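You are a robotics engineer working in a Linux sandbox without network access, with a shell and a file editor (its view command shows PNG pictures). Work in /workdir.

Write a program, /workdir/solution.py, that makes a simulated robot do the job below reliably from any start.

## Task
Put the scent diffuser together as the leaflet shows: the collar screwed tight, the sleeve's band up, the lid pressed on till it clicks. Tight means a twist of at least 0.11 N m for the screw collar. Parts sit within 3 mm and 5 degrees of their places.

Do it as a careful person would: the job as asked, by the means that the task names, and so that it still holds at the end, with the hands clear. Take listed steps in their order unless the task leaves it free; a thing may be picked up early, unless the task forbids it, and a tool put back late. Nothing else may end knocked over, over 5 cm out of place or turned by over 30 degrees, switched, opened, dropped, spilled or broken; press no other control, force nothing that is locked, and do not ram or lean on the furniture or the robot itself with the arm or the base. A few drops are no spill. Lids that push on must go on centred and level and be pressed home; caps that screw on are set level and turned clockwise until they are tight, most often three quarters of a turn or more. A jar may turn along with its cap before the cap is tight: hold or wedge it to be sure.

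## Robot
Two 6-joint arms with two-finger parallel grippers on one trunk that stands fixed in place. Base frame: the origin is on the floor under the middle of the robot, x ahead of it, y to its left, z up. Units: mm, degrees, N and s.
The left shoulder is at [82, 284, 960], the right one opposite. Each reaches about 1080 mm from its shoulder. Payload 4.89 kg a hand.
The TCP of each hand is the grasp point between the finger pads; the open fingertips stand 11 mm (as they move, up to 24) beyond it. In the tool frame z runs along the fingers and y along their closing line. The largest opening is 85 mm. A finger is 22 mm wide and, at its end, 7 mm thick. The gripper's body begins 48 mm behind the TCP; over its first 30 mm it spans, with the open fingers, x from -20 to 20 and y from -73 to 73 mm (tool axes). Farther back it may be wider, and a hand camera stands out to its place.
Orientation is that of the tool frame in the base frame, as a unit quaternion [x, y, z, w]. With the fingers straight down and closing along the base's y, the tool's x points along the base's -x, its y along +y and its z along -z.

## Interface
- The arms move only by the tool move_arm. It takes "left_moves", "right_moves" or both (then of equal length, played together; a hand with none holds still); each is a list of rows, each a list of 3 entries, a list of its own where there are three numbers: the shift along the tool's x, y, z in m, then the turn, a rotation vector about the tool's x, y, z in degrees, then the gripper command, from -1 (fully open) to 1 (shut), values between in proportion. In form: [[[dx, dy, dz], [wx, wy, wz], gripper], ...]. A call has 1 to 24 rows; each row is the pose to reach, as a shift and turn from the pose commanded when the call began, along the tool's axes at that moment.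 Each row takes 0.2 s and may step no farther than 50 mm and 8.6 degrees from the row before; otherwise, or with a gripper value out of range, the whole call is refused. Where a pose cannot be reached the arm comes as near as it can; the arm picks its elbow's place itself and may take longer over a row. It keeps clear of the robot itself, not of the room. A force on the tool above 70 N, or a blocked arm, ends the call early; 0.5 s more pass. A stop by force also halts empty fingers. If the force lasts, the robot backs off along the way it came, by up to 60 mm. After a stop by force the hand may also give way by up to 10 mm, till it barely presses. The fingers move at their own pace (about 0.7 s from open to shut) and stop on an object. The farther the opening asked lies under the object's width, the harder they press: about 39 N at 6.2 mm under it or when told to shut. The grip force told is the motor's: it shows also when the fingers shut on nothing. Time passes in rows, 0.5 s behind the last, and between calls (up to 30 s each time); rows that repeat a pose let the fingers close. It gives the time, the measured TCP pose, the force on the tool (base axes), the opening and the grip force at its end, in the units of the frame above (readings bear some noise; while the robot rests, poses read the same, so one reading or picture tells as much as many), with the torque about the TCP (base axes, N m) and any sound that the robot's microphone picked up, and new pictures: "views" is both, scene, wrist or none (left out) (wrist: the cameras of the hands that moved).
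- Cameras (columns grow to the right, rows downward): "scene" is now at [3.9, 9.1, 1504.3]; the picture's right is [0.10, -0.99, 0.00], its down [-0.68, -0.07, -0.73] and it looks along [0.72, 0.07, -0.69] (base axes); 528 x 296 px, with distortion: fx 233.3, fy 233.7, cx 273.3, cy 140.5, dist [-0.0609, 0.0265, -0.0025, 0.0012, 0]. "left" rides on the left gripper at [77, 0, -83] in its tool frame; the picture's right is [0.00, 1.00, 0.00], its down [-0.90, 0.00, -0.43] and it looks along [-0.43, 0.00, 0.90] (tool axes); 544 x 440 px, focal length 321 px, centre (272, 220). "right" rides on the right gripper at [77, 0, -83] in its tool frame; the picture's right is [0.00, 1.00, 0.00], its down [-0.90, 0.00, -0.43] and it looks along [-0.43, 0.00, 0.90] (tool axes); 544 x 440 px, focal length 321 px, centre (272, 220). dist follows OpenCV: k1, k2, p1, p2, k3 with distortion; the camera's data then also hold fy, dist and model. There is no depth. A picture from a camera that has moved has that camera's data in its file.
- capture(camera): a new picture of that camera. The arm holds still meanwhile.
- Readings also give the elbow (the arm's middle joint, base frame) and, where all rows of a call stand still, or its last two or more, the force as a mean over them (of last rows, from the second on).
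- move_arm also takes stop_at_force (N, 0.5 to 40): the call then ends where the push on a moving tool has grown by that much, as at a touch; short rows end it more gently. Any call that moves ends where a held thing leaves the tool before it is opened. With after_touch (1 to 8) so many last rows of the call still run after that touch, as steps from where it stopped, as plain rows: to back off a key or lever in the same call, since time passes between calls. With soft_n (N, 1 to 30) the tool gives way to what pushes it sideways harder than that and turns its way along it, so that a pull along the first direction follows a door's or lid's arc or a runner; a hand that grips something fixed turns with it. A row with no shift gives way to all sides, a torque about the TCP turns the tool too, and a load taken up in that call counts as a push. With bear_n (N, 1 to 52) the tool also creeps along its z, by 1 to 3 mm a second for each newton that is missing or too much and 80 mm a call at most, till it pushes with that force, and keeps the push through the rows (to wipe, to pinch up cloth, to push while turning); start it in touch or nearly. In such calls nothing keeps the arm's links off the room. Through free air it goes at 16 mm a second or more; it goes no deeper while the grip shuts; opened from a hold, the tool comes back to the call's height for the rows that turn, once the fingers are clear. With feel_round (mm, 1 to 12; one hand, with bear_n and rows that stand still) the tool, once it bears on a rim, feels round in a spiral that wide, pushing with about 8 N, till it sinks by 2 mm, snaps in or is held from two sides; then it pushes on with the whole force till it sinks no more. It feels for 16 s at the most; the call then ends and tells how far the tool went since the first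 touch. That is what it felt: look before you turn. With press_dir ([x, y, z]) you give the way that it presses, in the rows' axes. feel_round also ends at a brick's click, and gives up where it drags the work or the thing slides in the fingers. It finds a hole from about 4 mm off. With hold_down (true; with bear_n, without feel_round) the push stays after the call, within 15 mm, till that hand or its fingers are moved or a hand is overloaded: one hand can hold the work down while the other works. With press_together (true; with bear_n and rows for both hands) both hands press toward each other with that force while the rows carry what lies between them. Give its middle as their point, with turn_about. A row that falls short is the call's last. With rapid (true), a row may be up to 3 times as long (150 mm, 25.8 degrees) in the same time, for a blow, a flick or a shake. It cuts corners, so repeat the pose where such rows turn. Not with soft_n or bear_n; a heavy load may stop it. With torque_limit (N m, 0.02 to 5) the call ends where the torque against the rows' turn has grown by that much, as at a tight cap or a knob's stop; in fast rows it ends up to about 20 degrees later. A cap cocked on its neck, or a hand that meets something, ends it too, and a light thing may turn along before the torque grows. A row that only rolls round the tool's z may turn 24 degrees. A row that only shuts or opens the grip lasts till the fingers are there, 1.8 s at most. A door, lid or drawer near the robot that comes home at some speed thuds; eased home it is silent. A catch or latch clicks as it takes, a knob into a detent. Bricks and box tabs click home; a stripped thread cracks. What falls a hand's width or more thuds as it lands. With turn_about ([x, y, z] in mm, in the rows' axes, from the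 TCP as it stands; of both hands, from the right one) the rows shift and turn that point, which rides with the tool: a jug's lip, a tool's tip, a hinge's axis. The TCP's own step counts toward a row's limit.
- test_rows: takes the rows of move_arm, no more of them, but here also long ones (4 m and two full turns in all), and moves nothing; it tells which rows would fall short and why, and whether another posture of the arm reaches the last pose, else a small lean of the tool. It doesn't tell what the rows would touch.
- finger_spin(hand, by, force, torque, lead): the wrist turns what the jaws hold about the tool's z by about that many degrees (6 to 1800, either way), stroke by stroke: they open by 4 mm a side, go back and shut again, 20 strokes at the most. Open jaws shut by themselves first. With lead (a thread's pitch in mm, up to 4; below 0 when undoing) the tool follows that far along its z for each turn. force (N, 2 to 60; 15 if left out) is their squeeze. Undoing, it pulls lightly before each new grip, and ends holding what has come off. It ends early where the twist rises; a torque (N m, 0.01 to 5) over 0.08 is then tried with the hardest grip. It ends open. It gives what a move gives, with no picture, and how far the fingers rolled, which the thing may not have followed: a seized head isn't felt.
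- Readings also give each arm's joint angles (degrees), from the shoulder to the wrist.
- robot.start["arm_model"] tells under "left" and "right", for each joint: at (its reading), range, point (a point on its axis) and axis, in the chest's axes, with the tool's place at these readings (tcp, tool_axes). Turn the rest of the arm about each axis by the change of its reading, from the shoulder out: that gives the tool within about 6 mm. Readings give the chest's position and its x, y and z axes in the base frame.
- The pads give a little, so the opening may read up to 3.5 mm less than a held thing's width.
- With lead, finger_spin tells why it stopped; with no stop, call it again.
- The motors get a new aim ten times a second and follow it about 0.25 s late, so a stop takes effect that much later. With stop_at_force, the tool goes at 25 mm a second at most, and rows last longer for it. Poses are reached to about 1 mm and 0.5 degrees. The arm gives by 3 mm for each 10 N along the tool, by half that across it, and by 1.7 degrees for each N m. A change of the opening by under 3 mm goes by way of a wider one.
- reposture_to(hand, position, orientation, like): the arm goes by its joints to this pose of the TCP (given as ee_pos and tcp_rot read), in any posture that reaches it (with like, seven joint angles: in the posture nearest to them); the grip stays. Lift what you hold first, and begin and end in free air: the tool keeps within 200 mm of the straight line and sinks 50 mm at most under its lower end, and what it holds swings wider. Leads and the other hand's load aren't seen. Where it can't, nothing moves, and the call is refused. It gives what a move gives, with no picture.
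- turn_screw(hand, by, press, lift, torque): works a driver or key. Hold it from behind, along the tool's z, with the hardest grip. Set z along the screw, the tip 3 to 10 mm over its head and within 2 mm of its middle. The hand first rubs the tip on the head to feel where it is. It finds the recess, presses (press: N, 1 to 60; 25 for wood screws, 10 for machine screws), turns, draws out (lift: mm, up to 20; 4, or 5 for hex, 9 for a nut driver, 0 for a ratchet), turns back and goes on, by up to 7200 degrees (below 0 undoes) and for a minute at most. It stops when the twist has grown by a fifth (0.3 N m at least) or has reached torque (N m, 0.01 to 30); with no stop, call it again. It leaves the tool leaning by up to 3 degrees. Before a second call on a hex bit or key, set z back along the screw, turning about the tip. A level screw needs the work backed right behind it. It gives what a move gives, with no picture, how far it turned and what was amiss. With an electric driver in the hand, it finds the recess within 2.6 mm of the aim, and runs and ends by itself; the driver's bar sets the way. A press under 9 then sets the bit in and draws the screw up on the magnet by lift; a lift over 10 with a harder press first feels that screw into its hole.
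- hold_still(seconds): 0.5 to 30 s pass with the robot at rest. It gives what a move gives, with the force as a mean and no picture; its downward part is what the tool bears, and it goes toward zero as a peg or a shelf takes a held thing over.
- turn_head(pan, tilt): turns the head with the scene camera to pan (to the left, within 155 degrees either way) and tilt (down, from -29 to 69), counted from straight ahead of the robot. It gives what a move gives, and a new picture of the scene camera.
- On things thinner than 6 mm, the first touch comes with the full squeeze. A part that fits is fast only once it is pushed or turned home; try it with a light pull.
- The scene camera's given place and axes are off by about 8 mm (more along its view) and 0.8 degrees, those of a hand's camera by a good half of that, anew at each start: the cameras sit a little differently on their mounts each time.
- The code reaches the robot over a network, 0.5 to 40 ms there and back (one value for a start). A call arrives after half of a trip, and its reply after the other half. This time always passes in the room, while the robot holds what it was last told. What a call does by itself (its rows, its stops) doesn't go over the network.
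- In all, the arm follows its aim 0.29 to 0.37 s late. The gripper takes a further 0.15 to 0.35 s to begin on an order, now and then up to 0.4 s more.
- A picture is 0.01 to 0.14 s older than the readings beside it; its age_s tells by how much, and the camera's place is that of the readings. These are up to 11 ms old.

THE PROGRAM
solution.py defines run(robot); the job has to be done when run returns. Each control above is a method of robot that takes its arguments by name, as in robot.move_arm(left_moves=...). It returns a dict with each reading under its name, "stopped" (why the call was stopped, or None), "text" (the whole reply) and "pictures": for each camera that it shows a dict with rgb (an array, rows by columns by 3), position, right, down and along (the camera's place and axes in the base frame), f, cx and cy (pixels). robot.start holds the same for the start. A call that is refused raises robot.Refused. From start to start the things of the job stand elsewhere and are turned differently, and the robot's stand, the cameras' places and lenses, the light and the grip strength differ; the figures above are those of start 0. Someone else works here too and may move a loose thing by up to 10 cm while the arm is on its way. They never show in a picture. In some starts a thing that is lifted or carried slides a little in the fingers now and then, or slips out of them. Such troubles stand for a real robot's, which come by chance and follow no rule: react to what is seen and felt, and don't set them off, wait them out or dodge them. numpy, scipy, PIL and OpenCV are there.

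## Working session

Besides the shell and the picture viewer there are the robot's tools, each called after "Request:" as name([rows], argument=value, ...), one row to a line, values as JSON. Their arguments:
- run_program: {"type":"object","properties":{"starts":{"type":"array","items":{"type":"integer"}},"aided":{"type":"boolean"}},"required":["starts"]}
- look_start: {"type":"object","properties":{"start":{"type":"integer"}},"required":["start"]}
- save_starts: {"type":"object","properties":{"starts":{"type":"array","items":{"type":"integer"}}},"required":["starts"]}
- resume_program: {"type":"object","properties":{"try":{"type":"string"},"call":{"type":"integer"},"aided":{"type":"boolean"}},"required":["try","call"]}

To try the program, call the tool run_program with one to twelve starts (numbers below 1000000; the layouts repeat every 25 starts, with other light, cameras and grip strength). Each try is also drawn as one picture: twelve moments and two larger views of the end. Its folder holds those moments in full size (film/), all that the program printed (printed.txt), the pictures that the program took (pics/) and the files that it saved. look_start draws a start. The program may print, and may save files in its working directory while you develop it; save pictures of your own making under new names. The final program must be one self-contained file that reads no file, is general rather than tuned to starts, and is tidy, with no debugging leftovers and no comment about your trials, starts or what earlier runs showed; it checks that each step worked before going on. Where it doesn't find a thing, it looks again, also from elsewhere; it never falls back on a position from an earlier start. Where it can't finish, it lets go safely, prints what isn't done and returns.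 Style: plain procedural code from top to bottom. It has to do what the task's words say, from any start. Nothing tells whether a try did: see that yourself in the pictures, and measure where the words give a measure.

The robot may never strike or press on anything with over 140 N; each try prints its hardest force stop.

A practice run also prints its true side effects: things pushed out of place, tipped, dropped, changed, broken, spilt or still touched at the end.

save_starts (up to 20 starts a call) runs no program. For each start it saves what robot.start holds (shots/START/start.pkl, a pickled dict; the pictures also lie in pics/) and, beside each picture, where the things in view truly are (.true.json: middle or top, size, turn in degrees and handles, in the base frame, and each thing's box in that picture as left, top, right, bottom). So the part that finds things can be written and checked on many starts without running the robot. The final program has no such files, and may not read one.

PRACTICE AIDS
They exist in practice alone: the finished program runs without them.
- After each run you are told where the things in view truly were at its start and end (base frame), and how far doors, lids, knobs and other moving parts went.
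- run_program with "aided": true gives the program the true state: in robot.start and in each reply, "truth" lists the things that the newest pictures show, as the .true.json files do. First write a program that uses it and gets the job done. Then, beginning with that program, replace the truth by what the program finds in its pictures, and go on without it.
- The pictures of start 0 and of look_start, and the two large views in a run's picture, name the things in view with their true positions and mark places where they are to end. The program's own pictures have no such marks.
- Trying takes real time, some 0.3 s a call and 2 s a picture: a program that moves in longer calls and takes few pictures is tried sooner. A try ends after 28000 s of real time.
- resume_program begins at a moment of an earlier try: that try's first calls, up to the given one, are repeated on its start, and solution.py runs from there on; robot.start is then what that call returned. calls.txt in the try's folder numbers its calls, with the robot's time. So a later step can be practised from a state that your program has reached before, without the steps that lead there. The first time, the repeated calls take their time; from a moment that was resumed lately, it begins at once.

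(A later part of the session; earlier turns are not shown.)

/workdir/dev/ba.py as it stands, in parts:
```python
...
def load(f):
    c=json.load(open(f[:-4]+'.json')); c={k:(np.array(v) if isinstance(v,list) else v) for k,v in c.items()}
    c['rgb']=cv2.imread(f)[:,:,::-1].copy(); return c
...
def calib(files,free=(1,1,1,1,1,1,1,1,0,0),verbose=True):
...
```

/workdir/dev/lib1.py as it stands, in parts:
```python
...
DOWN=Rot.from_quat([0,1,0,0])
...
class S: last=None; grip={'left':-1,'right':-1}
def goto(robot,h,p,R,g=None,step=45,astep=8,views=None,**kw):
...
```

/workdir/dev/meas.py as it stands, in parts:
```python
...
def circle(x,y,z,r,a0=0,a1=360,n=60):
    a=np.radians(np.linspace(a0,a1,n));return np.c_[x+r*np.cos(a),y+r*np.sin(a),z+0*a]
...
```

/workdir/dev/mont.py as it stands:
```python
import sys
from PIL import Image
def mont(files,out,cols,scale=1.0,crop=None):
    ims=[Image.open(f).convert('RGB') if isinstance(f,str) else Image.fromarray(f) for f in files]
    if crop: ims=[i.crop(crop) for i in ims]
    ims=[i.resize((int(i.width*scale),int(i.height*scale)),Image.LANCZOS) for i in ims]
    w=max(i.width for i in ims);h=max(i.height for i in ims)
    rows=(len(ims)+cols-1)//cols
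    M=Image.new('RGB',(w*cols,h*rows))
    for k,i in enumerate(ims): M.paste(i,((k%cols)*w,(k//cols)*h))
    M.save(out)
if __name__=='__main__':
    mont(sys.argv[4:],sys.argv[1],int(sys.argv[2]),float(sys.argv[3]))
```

Request:
run_program(starts=[0,14,18,23], aided=true)

```text
start 0: the program ran to its end; ended at 64 s after 57 calls; force stops 0; side effects: none; picture: runs/011_start0/film.png
truly, at the start (base frame, mm): diffuser base middle [885.0, 2.0, 759.0], turned 48.0 degrees; square flask middle [773.0, 101.0, 773.0], turned 160.0 degrees; diffuser sleeve middle [826.0, -103.0, 787.0], turned -132.0 degrees; screw collar middle [770.0, 181.0, 747.0], turned 95.0 degrees; diffuser lid middle [710.0, -5.0, 754.0], turned -131.0 degrees; face cloth middle [655.0, -389.0, 853.0], its own corners [[657.0, -210.0, 853.0], [482.0, -379.0, 854.0], [651.0, -557.0, 853.0], [826.0, -389.0, 854.0]], 100% lying open; small spray bottle trigger middle [860.0, -506.0, 1030.0], turned to -0.0 degrees (shut 0.0, open 20.0); small spray bottle middle [839.0, -528.0, 962.0], turned -135.0 degrees
truly, at the end (base frame, mm): diffuser base middle [885.0, 2.0, 759.0], turned 48.0 degrees; square flask middle [773.0, 101.0, 773.0], turned 160.0 degrees; mist nozzle middle [896.0, 148.0, 782.0], turned 163.0 degrees; diffuser sleeve middle [826.0, -103.0, 787.0], turned -132.0 degrees; screw collar middle [770.0, 181.0, 747.0], turned 95.0 degrees; diffuser lid middle [710.0, -5.0, 754.0], turned -131.0 degrees; leaflet middle [1114.0, -171.0, 873.0], turned -141.0 degrees; drying block middle [896.0, 148.0, 765.0], turned -107.0 degrees; face cloth middle [655.0, -389.0, 853.0], its own corners [[657.0, -210.0, 853.0], [482.0, -379.0, 854.0], [651.0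, -557.0, 853.0], [826.0, -389.0, 854.0]], 100% lying open; small spray bottle trigger middle [860.0, -506.0, 1030.0], turned to -0.0 degrees (shut 0.0, open 20.0); small spray bottle middle [839.0, -528.0, 962.0], turned -135.0 degrees; folded teal t-shirt middle [1010.0, 266.0, 771.0], turned -134.0 degrees; folded teal t-shirt middle [1011.0, 269.0, 750.0], turned -136.0 degrees
truly, parts that move: small spray bottle trigger turns from 0 (shut) to 20 (open) degrees: -0 at the start, -0 to -0 on the way, -0 at the end
left 569 [-0.2 -0.8 -0.3] [-0.4 -0.6 -0.1] 5.0
left 642 [-0.2  0.4  1. ] [-0.4  0.5  0.9] 7.7
left 660 [-0.1 -0.3 -0.4] [ 0.  -0.3 -0.3] 11.4
left 460 [0.  0.5 0.5] [0.1 0.5 0.5] 14.5
left 667 [ 0.5 -0.1  0.3] [ 0.5 -0.2 -0.1] 17.2
right 628 [-1.1 -1.   2.1] [-1.2 -1.   2.2] 24.3
right 710 [ 1.1  2.  -0.8] [ 1.2  2.  -0.5] 26.8
right 745 [ 0.2 -0.5 -0.2] [ 0.3 -0.7 -0.2] 30.4
right 567 [ 0.  -0.7  1.8] [ 0.2 -0.8  1.6] 33.6
right 739 [-0.7 -0.1 -0.6] [-0.9  0.1 -0.6] 36.4
corr 0 [-1.6 -1.4 -1.7] [ 0.11 -0.11 -0.11] 43.1
corr 1 [ 0.8 -0.2  0.9] [ 0.11 -0.11 -0.11] 43.9
corr 2 [0.6 0.5 0.5] [0.   0.46 0.46] 45.6
corr 3 [-0.5  0.3  0.3] [ 0.11 -0.23 -0.11] 46.4
down 0 [-0.5  0.2 -0.1] [-0.34 -0.23 -0.11]
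down 1 [0.9 0.5 0. ] [ 0.    0.46 -0.11]
down 2 [ 0.1 -0.7  0.5] [ 0.11 -0.23 -0.11]
shift [0.5, 0, 0] [-0.1  0.1 -0.2]
shift [0, 0.5, 0] [0.6 1.2 0. ]
shift [-0.5, 0, 0] [-0.8  0.2  0. ]
shift [0, -0.5, 0] [ 0.1 -1.3  0.2]
shift [0, 0, -20] [ -1.3  -0.1 -20.6]
corr 0 [2.  1.1 0.2] [ 0.11  0.   -0.11] 54.7
corr 1 [0.2 0.1 0.5] [ 0.11 -0.11  0.46] 55.5
corr 2 [ 0.   0.1 -0.5] [ 0.11 -0.11 -0.11] 56.3
corr 3 [-1.3  0.  -0.5] [-0.46  0.34 -0.11] 57.1
down 0 [0.4 0.1 0.5] [ 0.11 -0.11 -0.11]
down 1 [0.2 0.3 0.1] [ 0.   -0.11 -0.11]
down 2 [ 0.6 -1.  -0.5] [ 0.   -0.11  0.46]
shift [0.5, 0, 0] [-0.1  0.1  0.1]
shift [0, 0.5, 0] [-0.2  1.3 -0.2]
shift [-0.5, 0, 0] [0.1 0.  0.1]
shift [0, -0.5, 0] [0. 0. 0.]
shift [0, 0, -20] [ -0.3  -0.1 -20.2]

start 14: the program ran to its end; ended at 64 s after 57 calls; force stops 0; side effects: none; picture: runs/011_start14/film.png
truly, at the start (base frame, mm): diffuser base middle [839.0, -50.0, 759.0], turned -85.0 degrees; square flask middle [746.0, 39.0, 773.0], turned 166.0 degrees; diffuser sleeve middle [954.0, -77.0, 787.0], turned -111.0 degrees; screw collar middle [661.0, 26.0, 747.0], turned 10.0 degrees; diffuser lid middle [667.0, -164.0, 754.0], turned -127.0 degrees; folded teal t-shirt middle [776.0, 252.0, 771.0], turned -89.0 degrees; folded teal t-shirt middle [774.0, 255.0, 750.0], turned -91.0 degrees; face cloth middle [988.0, -462.0, 853.0], its own corners [[863.0, -335.0, 853.0], [859.0, -577.0, 854.0], [1104.0, -584.0, 853.0], [1109.0, -342.0, 854.0]], 100% lying open
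truly, at the end (base frame, mm): diffuser base middle [839.0, -50.0, 759.0], turned -85.0 degrees; square flask middle [746.0, 39.0, 773.0], turned 166.0 degrees; mist nozzle middle [853.0, 64.0, 782.0], turned -177.0 degrees; diffuser sleeve middle [954.0, -77.0, 787.0], turned -111.0 degrees; screw collar middle [661.0, 26.0, 747.0], turned 10.0 degrees; diffuser lid middle [667.0, -164.0, 754.0], turned -127.0 degrees; drying block middle [853.0, 64.0, 765.0], turned -87.0 degrees; leaflet middle [1137.0, 16.0, 873.0], turned -96.0 degrees; face cloth middle [988.0, -462.0, 853.0], its own corners [[863.0, -335.0, 853.0], [859.0, -577.0, 854.0], [1104.0, -584.0, 853.0], [1109.0, -342.0, 854.0]], 100% lying open; folded teal t-shirt middle [776.0, 252.0, 771.0], turned -89.0 degrees; folded teal t-shirt middle [774.0, 255.0, 750.0], turned -91.0 degrees
left 588 [-1.4 -0.7 -1.3] [-1.5 -0.5 -1.1] 5.1
left 666 [1.7 3.1 2.6] [1.5 3.3 2.6] 7.7
left 695 [ 0.2 -2.1 -0.6] [ 0.1 -1.9 -1.7] 11.5
left 508 [ 0.2  0.9 -1.1] [ 0.3  0.8 -1.2] 14.7
left 694 [ 0.2 -1.   1.5] [ 0.2 -0.9  1.4] 17.5
right 581 [-2.2 -0.  -0.6] [-1.5  0.2 -0.7] 23.4
right 657 [-1.   1.  -0.7] [-1.   0.6 -0.6] 26.0
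right 684 [ 1.2 -0.2  2.2] [ 0.8 -0.6  2.4] 29.8
right 494 [ 0.5 -0.6 -0.6] [ 0.6 -0.6 -0.7] 33.0
right 685 [0.8 1.2 0.7] [0.9 1.1 0.8] 35.8
corr 0 [-4.9  0.9  0.2] [ 0.   -0.11  0.11] 42.2
corr 1 [ 0.4  0.8 -0.3] [0.   0.34 0.11] 44.0
corr 2 [ 1.4 -1.3 -0.7] [ 0.   -0.11  0.11] 44.9
corr 3 [-0.4  0.6 -0.7] [ 0.   -0.11  0.11] 45.8
down 0 [ 0.3 -0.5  0.4] [ 0.   -0.11  0.11]
down 1 [ 0.7 -0.5 -0.2] [ 0.    0.34 -0.34]
down 2 [ 0.   0.5 -0.4] [ 0.   -0.23  0.11]
shift [0.5, 0, 0] [0.1 0.  0. ]
shift [0, 0.5, 0] [0.1 0.  0.1]
shift [-0.5, 0, 0] [0.6 0.2 0. ]
shift [0, -0.5, 0] [ 0.  -0.1  0. ]
shift [0, 0, -20] [ -1.7   0.1 -19.8]
corr 0 [ 0.3 -2.5  0.9] [0.   0.   0.11] 54.5
corr 1 [ 0.6  1.  -0.8] [-0.11 -0.11  0.11] 55.4
corr 2 [ 0.4  0.1 -0.7] [ 0.    0.34 -0.34] 56.3
corr 3 [-0.9  0.1  0.3] [ 0.   -0.23  0.23] 57.2
down 0 [ 0.  -0.2  0.1] [ 0.   -0.11 -0.34]
down 1 [0.1 1.3 0.2] [0.   0.34 0.23]
down 2 [ 0.1 -0.2 -0.1] [ 0.   -0.23  0.23]
shift [0.5, 0, 0] [ 0.9  0.  -0.2]
shift [0, 0.5, 0] [ 0.   0.9 -0.1]
shift [-0.5, 0, 0] [ 0.1 -0.3  0.2]
shift [0, -0.5, 0] [0.  0.1 0. ]
shift [0, 0, -20] [  0.   -1.2 -20.1]

start 18: the program ran to its end; ended at 63 s after 57 calls; force stops 0; side effects: none; picture: runs/011_start18/film.png
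truly, at the start (base frame, mm): diffuser base middle [851.0, -1.0, 759.0], turned -119.0 degrees; square flask middle [839.0, 136.0, 773.0], turned -31.0 degrees; mist nozzle middle [1012.0, 40.0, 782.0], turned 116.0 degrees; diffuser sleeve middle [717.0, -23.0, 787.0], turned -45.0 degrees; screw collar middle [907.0, -152.0, 747.0], turned 1.0 degrees; diffuser lid middle [804.0, 219.0, 754.0], turned 16.0 degrees; face cloth middle [655.0, -389.0, 853.0], its own corners [[657.0, -210.0, 853.0], [482.0, -379.0, 854.0], [651.0, -557.0, 853.0], [826.0, -389.0, 854.0]], 100% lying open; small spray bottle middle [839.0, -528.0, 962.0], turned -135.0 degrees
truly, at the end (base frame, mm): diffuser base middle [851.0, -1.0, 759.0], turned -119.0 degrees; square flask middle [839.0, 136.0, 773.0], turned -31.0 degrees; mist nozzle middle [1012.0, 40.0, 782.0], turned 116.0 degrees; diffuser sleeve middle [717.0, -23.0, 787.0], turned -45.0 degrees; screw collar middle [907.0, -152.0, 747.0], turned 1.0 degrees; diffuser lid middle [804.0, 219.0, 754.0], turned 16.0 degrees; leaflet middle [1113.0, -172.0, 873.0], turned -137.0 degrees; drying block middle [1012.0, 40.0, 765.0], turned -154.0 degrees; face cloth middle [655.0, -389.0, 853.0], its own corners [[657.0, -210.0, 853.0], [482.0, -379.0, 854.0], [651.0, -557.0, 853.0], [826.0, -389.0, 854.0]], 100% lying open; small spray bottle middle [839.0, -528.0, 962.0], turned -135.0 degrees; folded teal t-shirt middle [1010.0, 266.0, 771.0], turned -134.0 degrees; folded teal t-shirt middle [1011.0, 269.0, 750.0], turned -136.0 degrees
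left 629 [0.5 0.6 0.5] [0.5 0.7 0.5] 5.0
left 706 [-1.9  0.2 -2.3] [-2.1  0.6 -2.4] 7.6
left 723 [ 1.7 -0.7  2. ] [ 1.4 -0.6  1.8] 11.4
left 520 [-0.5 -0.7  1. ] [-0.4 -0.8  0.9] 14.6
left 729 [-0.3 -0.5 -1.5] [ 0.1 -0.3 -1.9] 17.4
right 669 [0.2 0.6 0. ] [-0.  -0.1  0. ] 23.6
right 752 [-0.3  0.2  1.3] [-0.3  0.2  1.1] 26.2
right 782 [1.5 0.7 0.1] [1.6 0.4 0. ] 30.0
right 593 [-1.  -1.4 -0.4] [-1.  -1.1 -0.4] 33.2
right 779 [0.2 0.7 0.4] [0.4 0.7 0. ] 36.0
corr 0 [-0.3  1.9 -0.7] [ 0.    0.11 -0.23] 42.4
corr 1 [ 0.9 -0.1  0.4] [0.11 0.   0.34] 43.3
corr 2 [-0.2  0.   1.4] [ 0.11  0.   -0.23] 44.1
corr 3 [-0.1 -0.8 -0.8] [ 0.11  0.   -0.23] 45.0
down 0 [-0.1  0.7  0.8] [0.11 0.   0.34]
down 1 [ 0.5 -0.9  0.7] [-0.34  0.   -0.23]
down 2 [ 0.7  0.  -0.5] [0.11 0.   0.34]
shift [0.5, 0, 0] [-0.1 -0.1  0.1]
shift [0, 0.5, 0] [1.2 0.1 0. ]
shift [-0.5, 0, 0] [-1.   0.   0.2]
shift [0, -0.5, 0] [ 0.   0.  -0.1]
shift [0, 0, -20] [  1.3   0.  -19.9]
corr 0 [-3.  -1.2  0.2] [ 0.    0.   -0.11] 53.7
corr 1 [0.4 0.7 0.4] [ 0.   -0.11 -0.11] 54.6
corr 2 [0.4 0.7 0.3] [ 0.   -0.11 -0.11] 55.5
corr 3 [ 0.6 -0.5  0.3] [ 0.   -0.11 -0.11] 56.4
down 0 [-0.8  0.6 -0.7] [ 0.   -0.11  0.46]
down 1 [ 0.9 -0.7 -0.3] [ 0.    0.46 -0.11]
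down 2 [-0.4 -0.4  0.7] [ 0.   -0.11 -0.11]
shift [0.5, 0, 0] [ 1.  -0.3  0.2]
shift [0, 0.5, 0] [-0.1  1.2 -0.2]
shift [-0.5, 0, 0] [-0.9 -0.1  0.1]
shift [0, -0.5, 0] [-0.1  0.  -0.1]
shift [0, 0, -20] [  0.7  -0.2 -20.1]

start 23: the program ran to its end; ended at 63 s after 57 calls; force stops 0; side effects: none; picture: runs/011_start23/film.png
truly, at the start (base frame, mm): diffuser base middle [633.0, -218.0, 759.0], turned 129.0 degrees; square flask middle [815.0, -174.0, 773.0], turned 137.0 degrees; diffuser sleeve middle [784.0, -258.0, 787.0], turned -177.0 degrees; screw collar middle [739.0, -52.0, 747.0], turned 159.0 degrees; diffuser lid middle [581.0, -119.0, 754.0], turned -35.0 degrees; face cloth middle [549.0, -565.0, 853.0], its own corners [[551.0, -387.0, 853.0], [376.0, -556.0, 854.0], [545.0, -734.0, 853.0], [720.0, -566.0, 854.0]], 100% lying open; small spray bottle middle [733.0, -704.0, 962.0], turned -135.0 degrees
truly, at the end (base frame, mm): diffuser base middle [633.0, -218.0, 759.0], turned 129.0 degrees; square flask middle [815.0, -174.0, 773.0], turned 137.0 degrees; mist nozzle middle [878.0, -116.0, 782.0], turned 137.0 degrees; diffuser sleeve middle [784.0, -258.0, 787.0], turned -177.0 degrees; screw collar middle [739.0, -52.0, 747.0], turned 159.0 degrees; diffuser lid middle [581.0, -119.0, 754.0], turned -35.0 degrees; drying block middle [878.0, -116.0, 765.0], turned -133.0 degrees; folded teal t-shirt middle [904.0, 89.0, 771.0], turned -134.0 degrees; folded teal t-shirt middle [905.0, 93.0, 750.0], turned -136.0 degrees; leaflet middle [1015.0, -355.0, 873.0], turned -137.0 degrees; mint oil bottle middle [1300.0, -112.0, 775.0], turned -142.0 degrees
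left 611 [-0.5 -0.7  0.1] [-0.6 -0.5  0.2] 4.7
left 691 [0.8 0.7 0.6] [0.7 0.9 0.9] 7.4
left 741 [-0.9 -0.3 -0.4] [-0.9 -0.1 -0.3] 11.2
left 592 [ 1.  -0.6 -0.6] [ 1.2 -0.6 -0.6] 14.7
left 724 [-0.2  0.8  0.6] [0.1 0.8 0.7] 17.5
right 478 [-1.  -0.1  2.6] [-1.2 -0.3  2.7] 24.0
right 535 [-0.7  2.6 -1. ] [-0.8  2.3 -0.6] 26.7
right 545 [-0.8  0.6 -0.1] [-0.7  0.5 -0.2] 30.5
right 348 [ 0.5 -0.1  0.4] [ 0.6 -0.   0.4] 33.8
right 561 [ 0.9 -0.5 -1.3] [ 0.8 -0.5 -0.4] 36.7
corr 0 [-2.8  3.1  0.6] [-0.34  0.23  0.34] 41.4
corr 1 [ 0.8 -0.1 -0.6] [ 0.34  0.   -0.23] 42.2
corr 2 [ 0.7 -0.1 -0.7] [ 0.34  0.   -0.11] 43.2
corr 3 [-0.5  0.3  0.2] [-0.34 -0.46  0.34] 44.1
down 0 [ 0.6 -0.1 -0.5] [-0.23  0.11 -0.11]
down 1 [-1.  -0.7  0.2] [ 0.34  0.   -0.11]
down 2 [0.4 0.1 0.1] [-0.23  0.11 -0.11]
shift [0.5, 0, 0] [0.  0.1 0. ]
shift [0, 0.5, 0] [ 1.1  1.4 -1. ]
shift [-0.5, 0, 0] [-0.1 -0.1  1.1]
shift [0, -0.5, 0] [ 0.   0.  -0.1]
shift [0, 0, -20] [ -0.1  -0.4 -20.7]
corr 0 [-0.7  0.9  0.6] [0.23 0.23 0.34] 53.0
corr 1 [-0.3 -0.3 -0.2] [ 0.11 -0.34 -0.23] 53.9
corr 2 [ 0.1  0.6 -1.1] [-0.34  0.23 -0.23] 54.8
corr 3 [ 0.  -0.4  0.3] [0.23 0.11 0.46] 55.7
down 0 [-0.1 -0.3  0. ] [ 0.11 -0.46 -0.23]
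down 1 [ 0.4 -0.3  0.4] [-0.34  0.23 -0.23]
down 2 [-0.6 -0.2  0.1] [0.23 0.11 0.34]
shift [0.5, 0, 0] [-0.2  0.9 -0.1]
shift [0, 0.5, 0] [0.  0.  0.1]
shift [-0.5, 0, 0] [0. 0. 0.]
shift [0, -0.5, 0] [0. 0. 0.]
shift [0, 0, -20] [  1.   0. -20.]
```

```bash
cd /workdir; ls runs | tail -4; ls runs/*_start0
```

```text
011_start0
011_start14
011_start18
011_start23
calls.txt
film
film.png
pics
printed.txt
solution.py
views.pkl
```

```bash
cd /workdir; cp dev/lib1.py solution.py; cat >> solution.py <<'E'
def run(robot):
    S.last=robot.start
    h='right'
    goto(robot,'left',[430,430,1120],DOWN)
    goto(robot,h,[760,-60,1000],DOWN)
    log=[]
    def step(tag,d,w=(0,0,0)):
        r=robot.move_arm(right_moves=[[list(np.array(d)/1000),list(w),-1]]); log.append((tag,d,w,r['right_ee_pos'],r['right_tcp_rot'],r['right_joint angles']))
    step('0',[0,0,0])
    for ax in (1,0):
        for sg in (1,-1,1):
            for k in range(8): step('xy'[ax],np.eye(3)[ax]*.3*sg)
    for sg in (1,-1):
        for k in range(8): step('roll',[0,0,0],[0,0,.15*sg])
    for ax in (1,0):
        for sg in (1,-1,1):
            for k in range(5): step('z'+'xy'[ax],np.eye(3)[ax]*.4*sg+[0,0,3])
    pickle.dump(log,open('log.pkl','wb'))
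E
cat > dev/cal2.py <<'E'
import sys,glob;sys.path.insert(0,'dev')
from ba import *
np.set_printoptions(suppress=True,precision=2)
for s in (0,14,18,23):
    for h in ('left','right'):
        calib(sorted(glob.glob(f'runs/011_start{s}/pics/*{h}.png')),(1,1,1,1,1,1,0,0,0,0))
from mont import mont
from PIL import Image
L=lambda x:np.array(Image.open(x).convert('RGB').rotate(180))
f=sorted(glob.glob('runs/011_start18/pics/*t.png'))[2:]
mont([L(x) for x in f],'dev/m.png',4,0.85)
E
python3 dev/cal2.py
```

```text
249 matches; median 0.15273343416438567
[-0.79  2.55  4.26  0.17  0.42  0.46  0.   -0.    0.   -0.  ]
[0.64 0.81 0.61 0.07 0.06 0.04 0.   0.   0.   0.  ]
101 matches; median 0.2988773130119452
[-2.09 -2.38 -2.76 -0.23  0.09  0.79 -0.    0.    0.    0.  ]
[0.77 1.31 1.22 0.14 0.09 0.07 0.   0.   0.   0.  ]
226 matches; median 0.11344166666672893
[ 3.08 -1.54 10.33  0.35  0.41 -0.51 -0.    0.    0.   -0.  ]
[0.47 0.75 0.5  0.1  0.06 0.04 0.   0.   0.   0.  ]
175 matches; median 0.19753029001883274
[-1.41 -1.89  7.91 -0.18 -0.41  0.   -0.    0.   -0.   -0.  ]
[0.62 0.76 0.64 0.08 0.07 0.05 0.   0.   0.   0.  ]
265 matches; median 0.1566499087690532
[-1.25  8.14  7.43  0.02 -0.12 -0.77 -0.    0.   -0.    0.  ]
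[0.58 0.65 0.54 0.07 0.06 0.05 0.   0.   0.   0.  ]
166 matches; median 0.21519486381124972
[ 0.45 -2.61  2.11  0.11  0.19 -0.2  -0.    0.   -0.    0.  ]
[0.67 0.74 0.7  0.08 0.07 0.06 0.   0.   0.   0.  ]
162 matches; median 0.13464132251322725
[ 1.55  1.45  2.63 -0.25  0.01  0.07  0.   -0.   -0.   -0.  ]
[0.55 0.74 0.58 0.09 0.06 0.05 0.   0.   0.   0.  ]
94 matches; median 0.28794197410641287
[ 3.36 -8.18  2.31 -0.19 -0.81  0.32  0.   -0.   -0.    0.  ]
[1.   0.84 0.81 0.1  0.11 0.11 0.   0.   0.   0.  ]
```

Request:
run_program(starts=[4])

```text
start 4: the program ran to its end; ended at 87 s after 97 calls; force stops 0; side effects: none; picture: runs/012_start4/film.png
truly, at the start (base frame, mm): diffuser base middle [737.0, -72.0, 759.0], turned -81.0 degrees; square flask middle [712.0, 66.0, 773.0], turned 110.0 degrees; mist nozzle middle [974.0, 64.0, 782.0], turned -153.0 degrees; diffuser sleeve middle [865.0, -71.0, 787.0], turned -173.0 degrees; screw collar middle [788.0, 74.0, 747.0], turned -130.0 degrees; diffuser lid middle [864.0, 83.0, 754.0], turned -158.0 degrees; folded teal t-shirt middle [776.0, 252.0, 771.0], turned -89.0 degrees; folded teal t-shirt middle [774.0, 255.0, 750.0], turned -91.0 degrees
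truly, at the end (base frame, mm): diffuser base middle [737.0, -72.0, 759.0], turned -81.0 degrees; square flask middle [712.0, 66.0, 773.0], turned 110.0 degrees; mist nozzle middle [974.0, 64.0, 782.0], turned -153.0 degrees; diffuser sleeve middle [865.0, -71.0, 787.0], turned -173.0 degrees; screw collar middle [788.0, 74.0, 747.0], turned -130.0 degrees; diffuser lid middle [864.0, 83.0, 754.0], turned -158.0 degrees; drying block middle [974.0, 64.0, 765.0], turned -63.0 degrees; folded teal t-shirt middle [776.0, 252.0, 771.0], turned -89.0 degrees; folded teal t-shirt middle [774.0, 255.0, 750.0], turned -91.0 degrees; leaflet middle [1151.0, 19.0, 873.0], turned -84.0 degrees
```

```bash
cd /workdir; python3 - <<'E'
import pickle,glob,numpy as np
from scipy.spatial.transform import Rotation as Rot
log=pickle.load(open(sorted(glob.glob('runs/*/log.pkl'))[-1],'rb'))
p0=np.array(log[0][3]);c=np.zeros(3);w=np.zeros(3);j0=np.array(log[0][5])
import matplotlib;matplotlib.use('Agg');import matplotlib.pyplot as plt
A=[];
for tag,d,ww,p,q,j in log:
    c=c+np.array(d)*[-1,1,-1];w=w+np.array(ww)*[-1,1,-1]
    A.append(np.r_[c,np.array(p)-p0,w,(Rot.from_quat(q)*Rot.from_quat([0,1,0,0]).inv()).as_rotvec(degrees=True),np.array(j)-j0])
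A=np.array(A);fig,ax=plt.subplots(4,1,figsize=(14,10))
for i in range(2): ax[i].plot(A[:,i],'k.-');ax[i].plot(A[:,3+i],'r.-');ax[i].grid()
ax[2].plot(A[:,8],'k');ax[2].plot(A[:,9:12],'.-');ax[2].grid()
ax[3].plot(A[:,12:].clip(-2,2),'.-');ax[3].legend(list('0123456'));ax[3].grid()
plt.tight_layout();plt.savefig('dev/m1.png')
E
```

```text
Traceback (most recent call last):
  File "<stdin>", line 5, in <module>
ModuleNotFoundError: No module named 'matplotlib'
```

View /workdir/dev/m.png

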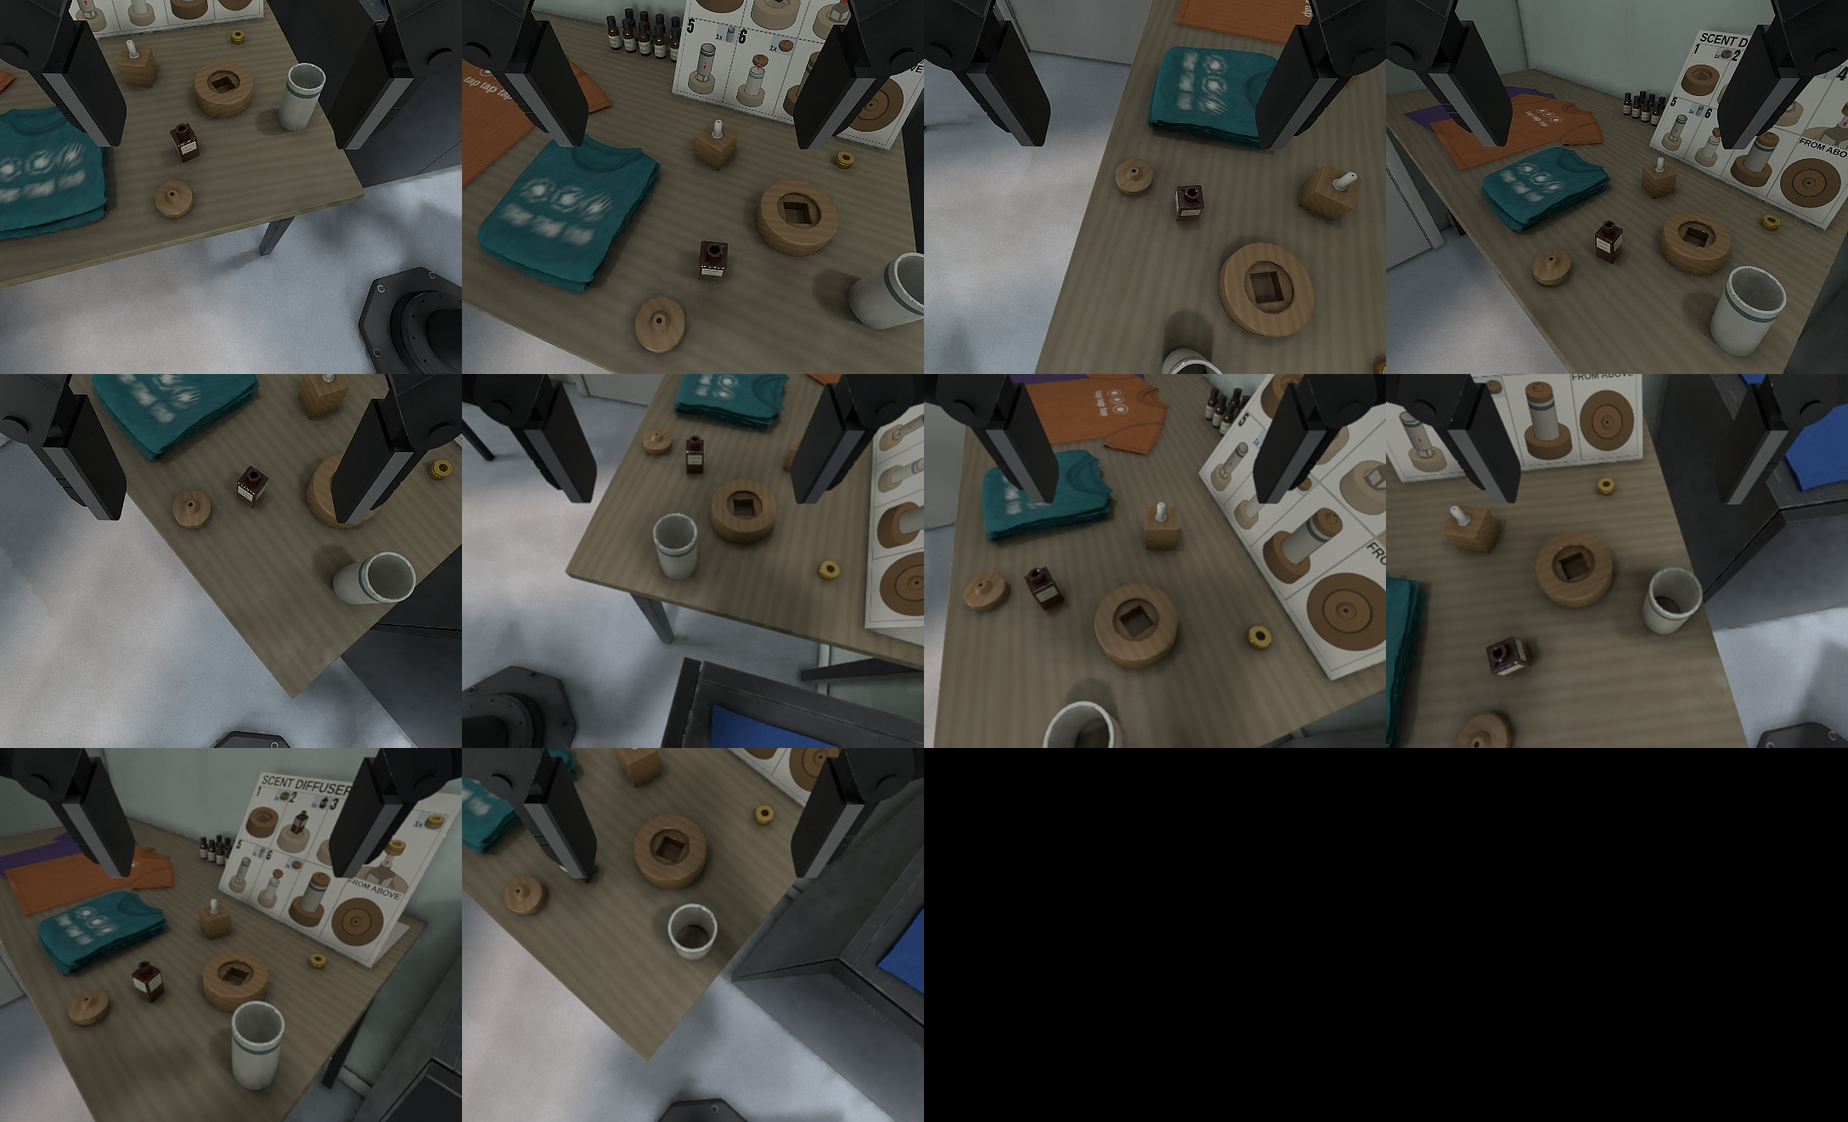

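```bash
cd /workdir; cat > dev/plot.py <<'E'
import numpy as np,cv2
COL=[(0,0,0),(0,0,255),(0,160,0),(255,0,0),(0,160,255),(200,0,200),(160,160,0),(90,90,90)]
def plot(panels,out,W=1300,H=220):
    ims=[]
    for Y in panels:
        Y=np.array(Y,float);Y=Y.reshape(len(Y),-1);lo,hi=Y.min(),Y.max()+1e-6;im=np.full((H,W,3),255,np.uint8)
        fy=lambda y:H-10-(y-lo)/(hi-lo)*(H-20);x=50+np.arange(len(Y))*(W-60)/len(Y)
        for t in np.linspace(lo,hi,5): cv2.line(im,(50,int(fy(t))),(W,int(fy(t))),(220,220,220));cv2.putText(im,'%.2f'%t,(0,int(fy(t))+4),0,.4,(0,0,0))
        for k in range(Y.shape[1]):
            P=np.c_[x,fy(Y[:,k])].astype(np.int32);cv2.polylines(im,[P],False,COL[k%8],1,cv2.LINE_AA)
            for p in P: cv2.circle(im,tuple(p),2,COL[k%8],-1)
        ims.append(im)
    cv2.imwrite(out,np.vstack(ims))
E
python3 - <<'E'
import sys;sys.path.insert(0,'dev')
from plot import plot
import pickle,glob,numpy as np
from scipy.spatial.transform import Rotation as Rot
log=pickle.load(open(sorted(glob.glob('runs/*/log.pkl'))[-1],'rb'))
p0=np.array(log[0][3]);c=np.zeros(3);w=np.zeros(3);j0=np.array(log[0][5])
A=[];
for tag,d,ww,p,q,j in log:
    c=c+np.array(d)*[-1,1,-1];w=w+np.array(ww)*[-1,1,-1]
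    A.append(np.r_[c,np.array(p)-p0,w,(Rot.from_quat(q)*Rot.from_quat([0,1,0,0]).inv()).as_rotvec(degrees=True),np.array(j)-j0])
A=np.array(A)
plot([A[:,[0,3]],A[:,[1,4]],A[:,8:12],A[:,[12,17,18]]],'dev/m1.png')
E
```

```text
(no output)
```

View /workdir/dev/m1.png

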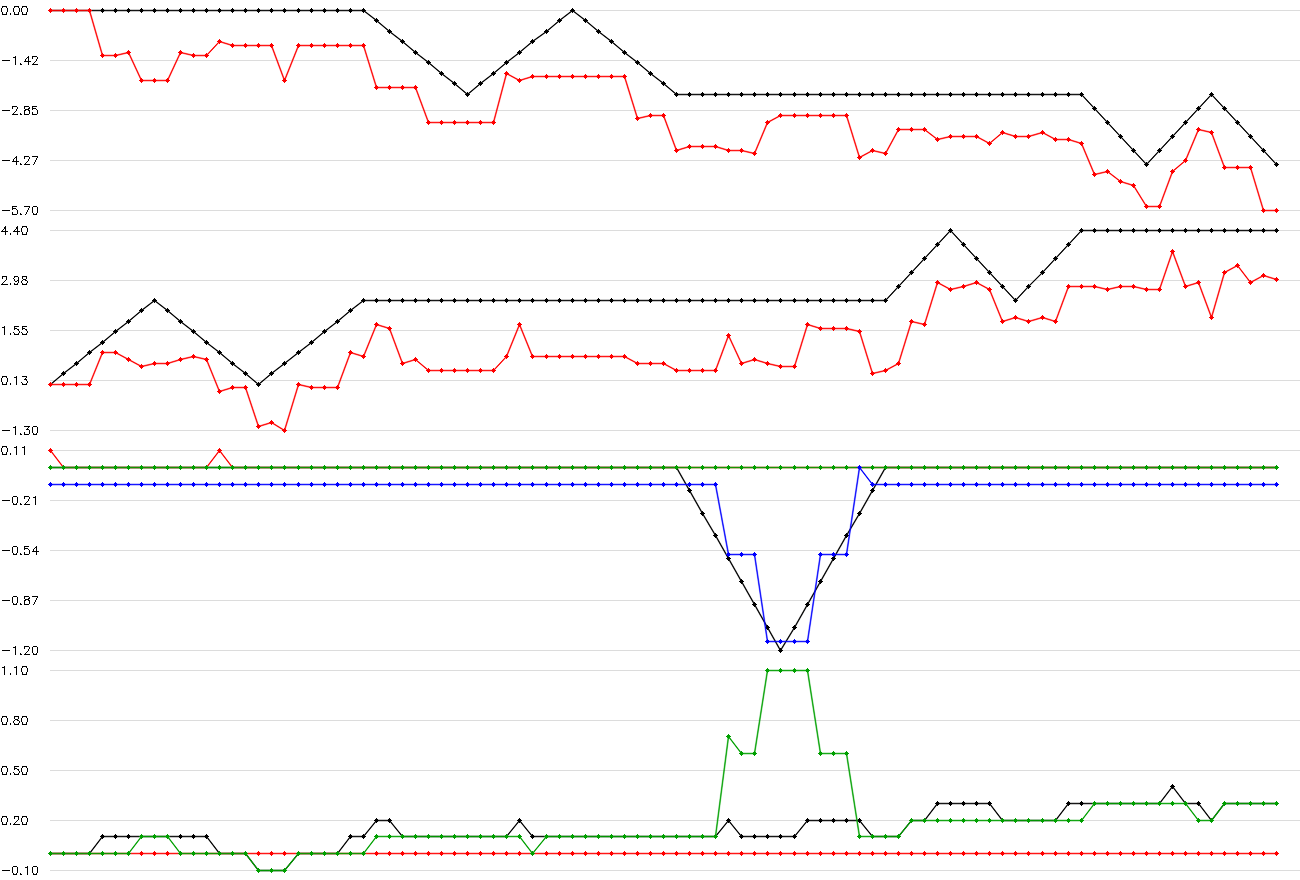

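```bash
cd /workdir; ls; ls dev runs; cat dev/lib1.py; cat dev/ba.py
```

```text
dev
pics
runs
shots
solution.py
start0
dev:
ba.py
cal2.py
cam.py
lib0.py
lib1.py
m.png
m1.png
m2.png
meas.py
mont.py
plot.py
summ.py

runs:
002_start1
004_start1
005_start12
006_start12
007_start12
008_start12
009_start12
010_start12
011_start0
011_start14
011_start18
011_start23
012_start4
import numpy as np, json, pickle
from scipy.spatial.transform import Rotation as Rot
DOWN=Rot.from_quat([0,1,0,0])
def pose(r,h): return np.array(r[h+'_ee_pos'],float), Rot.from_quat(r[h+'_tcp_rot'])
def down(yaw): return Rot.from_euler('z',yaw,degrees=True)*DOWN
class S: last=None; grip={'left':-1,'right':-1}
def goto(robot,h,p,R,g=None,step=45,astep=8,views=None,**kw):
    if g is not None: S.grip[h]=g
    p=np.array(p,float)
    while True:
        p0,R0=pose(S.last,h)
        d=R0.inv().apply(p-p0); w=(R0.inv()*R).as_rotvec(degrees=True)
        n=max(1,int(np.ceil(max(np.linalg.norm(d)/step,np.linalg.norm(w)/astep))))
        m=min(n,24)
        rows=[[list(d*k/n/1000),list(w*k/n),S.grip[h]] for k in range(1,m+1)]
        a={h+'_moves':rows}
        if views and m==n: a['views']=views
        S.last=robot.move_arm(**a,**kw)
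        if S.last['stopped'] or m==n: return S.last
CAMP=np.array([77,0,-83.]); CAMA=np.array([-0.4307,0,0.9025])
def look_pose(target,dist,az,el):
    """camera looks at target, heading az, pitched down by el"""
    R=Rot.from_euler('z',az,degrees=True)*Rot.from_euler('y',-(64.5-el),degrees=True)*DOWN
    a=R.apply(CAMA)
    return np.array(target)-a*dist-R.apply(CAMP),R
def thing(r,name):
    for t in r['truth']:
        if t['name']==name: return t
def gcmd(gap): return float(np.clip(1-2*gap/85,-1,1))
def say(tag,r,h):
    print(tag,'t',r['clock'],'p',r[h+'_ee_pos'],'F',r[h+'_force'],'T',r[h+'_wrist_torque'],'gap',r[h+'_finger_gap'],r[h+'_finger_force'],'|',(r['stopped'] or '')[25:75],'|',{k:v for k,v in r.items() if not k.startswith(('left','right','chest','head','stopped')) and k not in('text','pictures','truth','clock','arm_model')})
def grip(robot,h,gap,n=3):
    S.grip[h]=gcmd(gap)
    S.last=robot.move_arm(**{h+'_moves':[[[0,0,0],[0,0,0],S.grip[h]]]*n}); return S.last
def shift(robot,h,d,n=1,**kw):
    p0,R0=pose(S.last,h); d=R0.inv().apply(d)
    S.last=robot.move_arm(**{h+'_moves':[[list(d*k/n/1000),[0,0,0],S.grip[h]] for k in range(1,n+1)]},**kw); return S.last
def still(robot,h,n=3,**kw):
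    S.last=robot.move_arm(**{h+'_moves':[[[0,0,0],[0,0,0],S.grip[h]]]*n},**kw); return S.last
def tr(r,*names):
    for t in r['truth']:
        if any(n in t['name'] for n in names): print('   ',t['name'],t['centre'],t.get('yaw'),t.get('tilt'),t.get('foot_top_z'))
import sys,glob,json,numpy as np,cv2
from scipy.optimize import least_squares
from scipy.spatial.transform import Rotation as Rot
def load(f):
    c=json.load(open(f[:-4]+'.json')); c={k:(np.array(v) if isinstance(v,list) else v) for k,v in c.items()}
    c['rgb']=cv2.imread(f)[:,:,::-1].copy(); return c
def corrected(c,m):
    R=np.array([c['right'],c['down'],c['along']]).T
    u,_,v=np.linalg.svd(R);R=u@v
    return c['position']+R@m[:3], R@Rot.from_rotvec(m[3:6],degrees=True).as_matrix()
def ray(c,m,uv):
    o,R=corrected(c,m); f=c['f']*(1+m[6]/100)
    n=np.c_[(uv[:,0]-c['cx']-m[8])/f,(uv[:,1]-c['cy']-m[9])/f]
    n=n*(1+m[7]/100*(n**2).sum(1,keepdims=True))
    d=np.c_[n,np.ones(len(n))]@R.T
    return o,d/np.linalg.norm(d,axis=1,keepdims=True)
def calib(files,free=(1,1,1,1,1,1,1,1,0,0),verbose=True):
    cs=[load(f) for f in files]
    sift=cv2.SIFT_create(contrastThreshold=0.015,enable_precise_upscale=True)
    F=[]
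    for c in cs:
        g=cv2.cvtColor(c['rgb'],cv2.COLOR_RGB2GRAY); k,d=sift.detectAndCompute(g,None)
        F.append((np.array([x.pt for x in k]),d,np.array([x.size for x in k])))
    M=[];m0=np.zeros(10)
    def epi(m,i,j,a,b):
        o1,d1=ray(cs[i],m,a);o2,d2=ray(cs[j],m,b)
        t=o2-o1;t/=np.linalg.norm(t)
        n1=np.cross(t,d1);n2=np.cross(t,d2)
        return (n1*d2).sum(1)/np.sqrt((n1**2).sum(1)+(n2**2).sum(1))*320
    for i in range(len(cs)):
        for j in range(i):
            if np.linalg.norm(cs[i]['position']-cs[j]['position'])<30: continue
            mm=cv2.BFMatcher().knnMatch(F[i][1],F[j][1],k=2)
            ok=[(x.queryIdx,x.trainIdx) for x,y in mm if x.distance<0.65*y.distance and F[i][2][x.queryIdx]<8]
            if len(ok)<5: continue
            ok=np.array(ok);a=F[i][0][ok[:,0]];b=F[j][0][ok[:,1]]
            k=(np.abs(epi(m0,i,j,a,b))<10)&(np.linalg.norm(a-b,axis=1)>4)
            if k.sum()>=5: M.append((i,j,a[k],b[k]))
    sig=np.array([5,5,5,.5,.5,.5,2,3,3,3])*np.where(np.array(free)>0,1,1e-3)
    def res(m): return np.concatenate([epi(m,*x)/0.4 for x in M]+[m/sig])
    r=least_squares(res,m0,loss='soft_l1',x_scale=sig); r=least_squares(res,r.x,loss='cauchy',x_scale=sig)
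    if verbose:
        print(len(r.fun),'matches; median',np.median(np.abs(r.fun))*.4); print(r.x.round(2)); print(np.sqrt(np.diag(np.linalg.inv(r.jac.T@r.jac))).round(2))
    return r.x
if __name__=='__main__':
    f=sorted(glob.glob(sys.argv[1]))
    calib(f);calib(f,(1,)*10);calib(f,(1,1,1,1,1,1,0,0,0,0))
```

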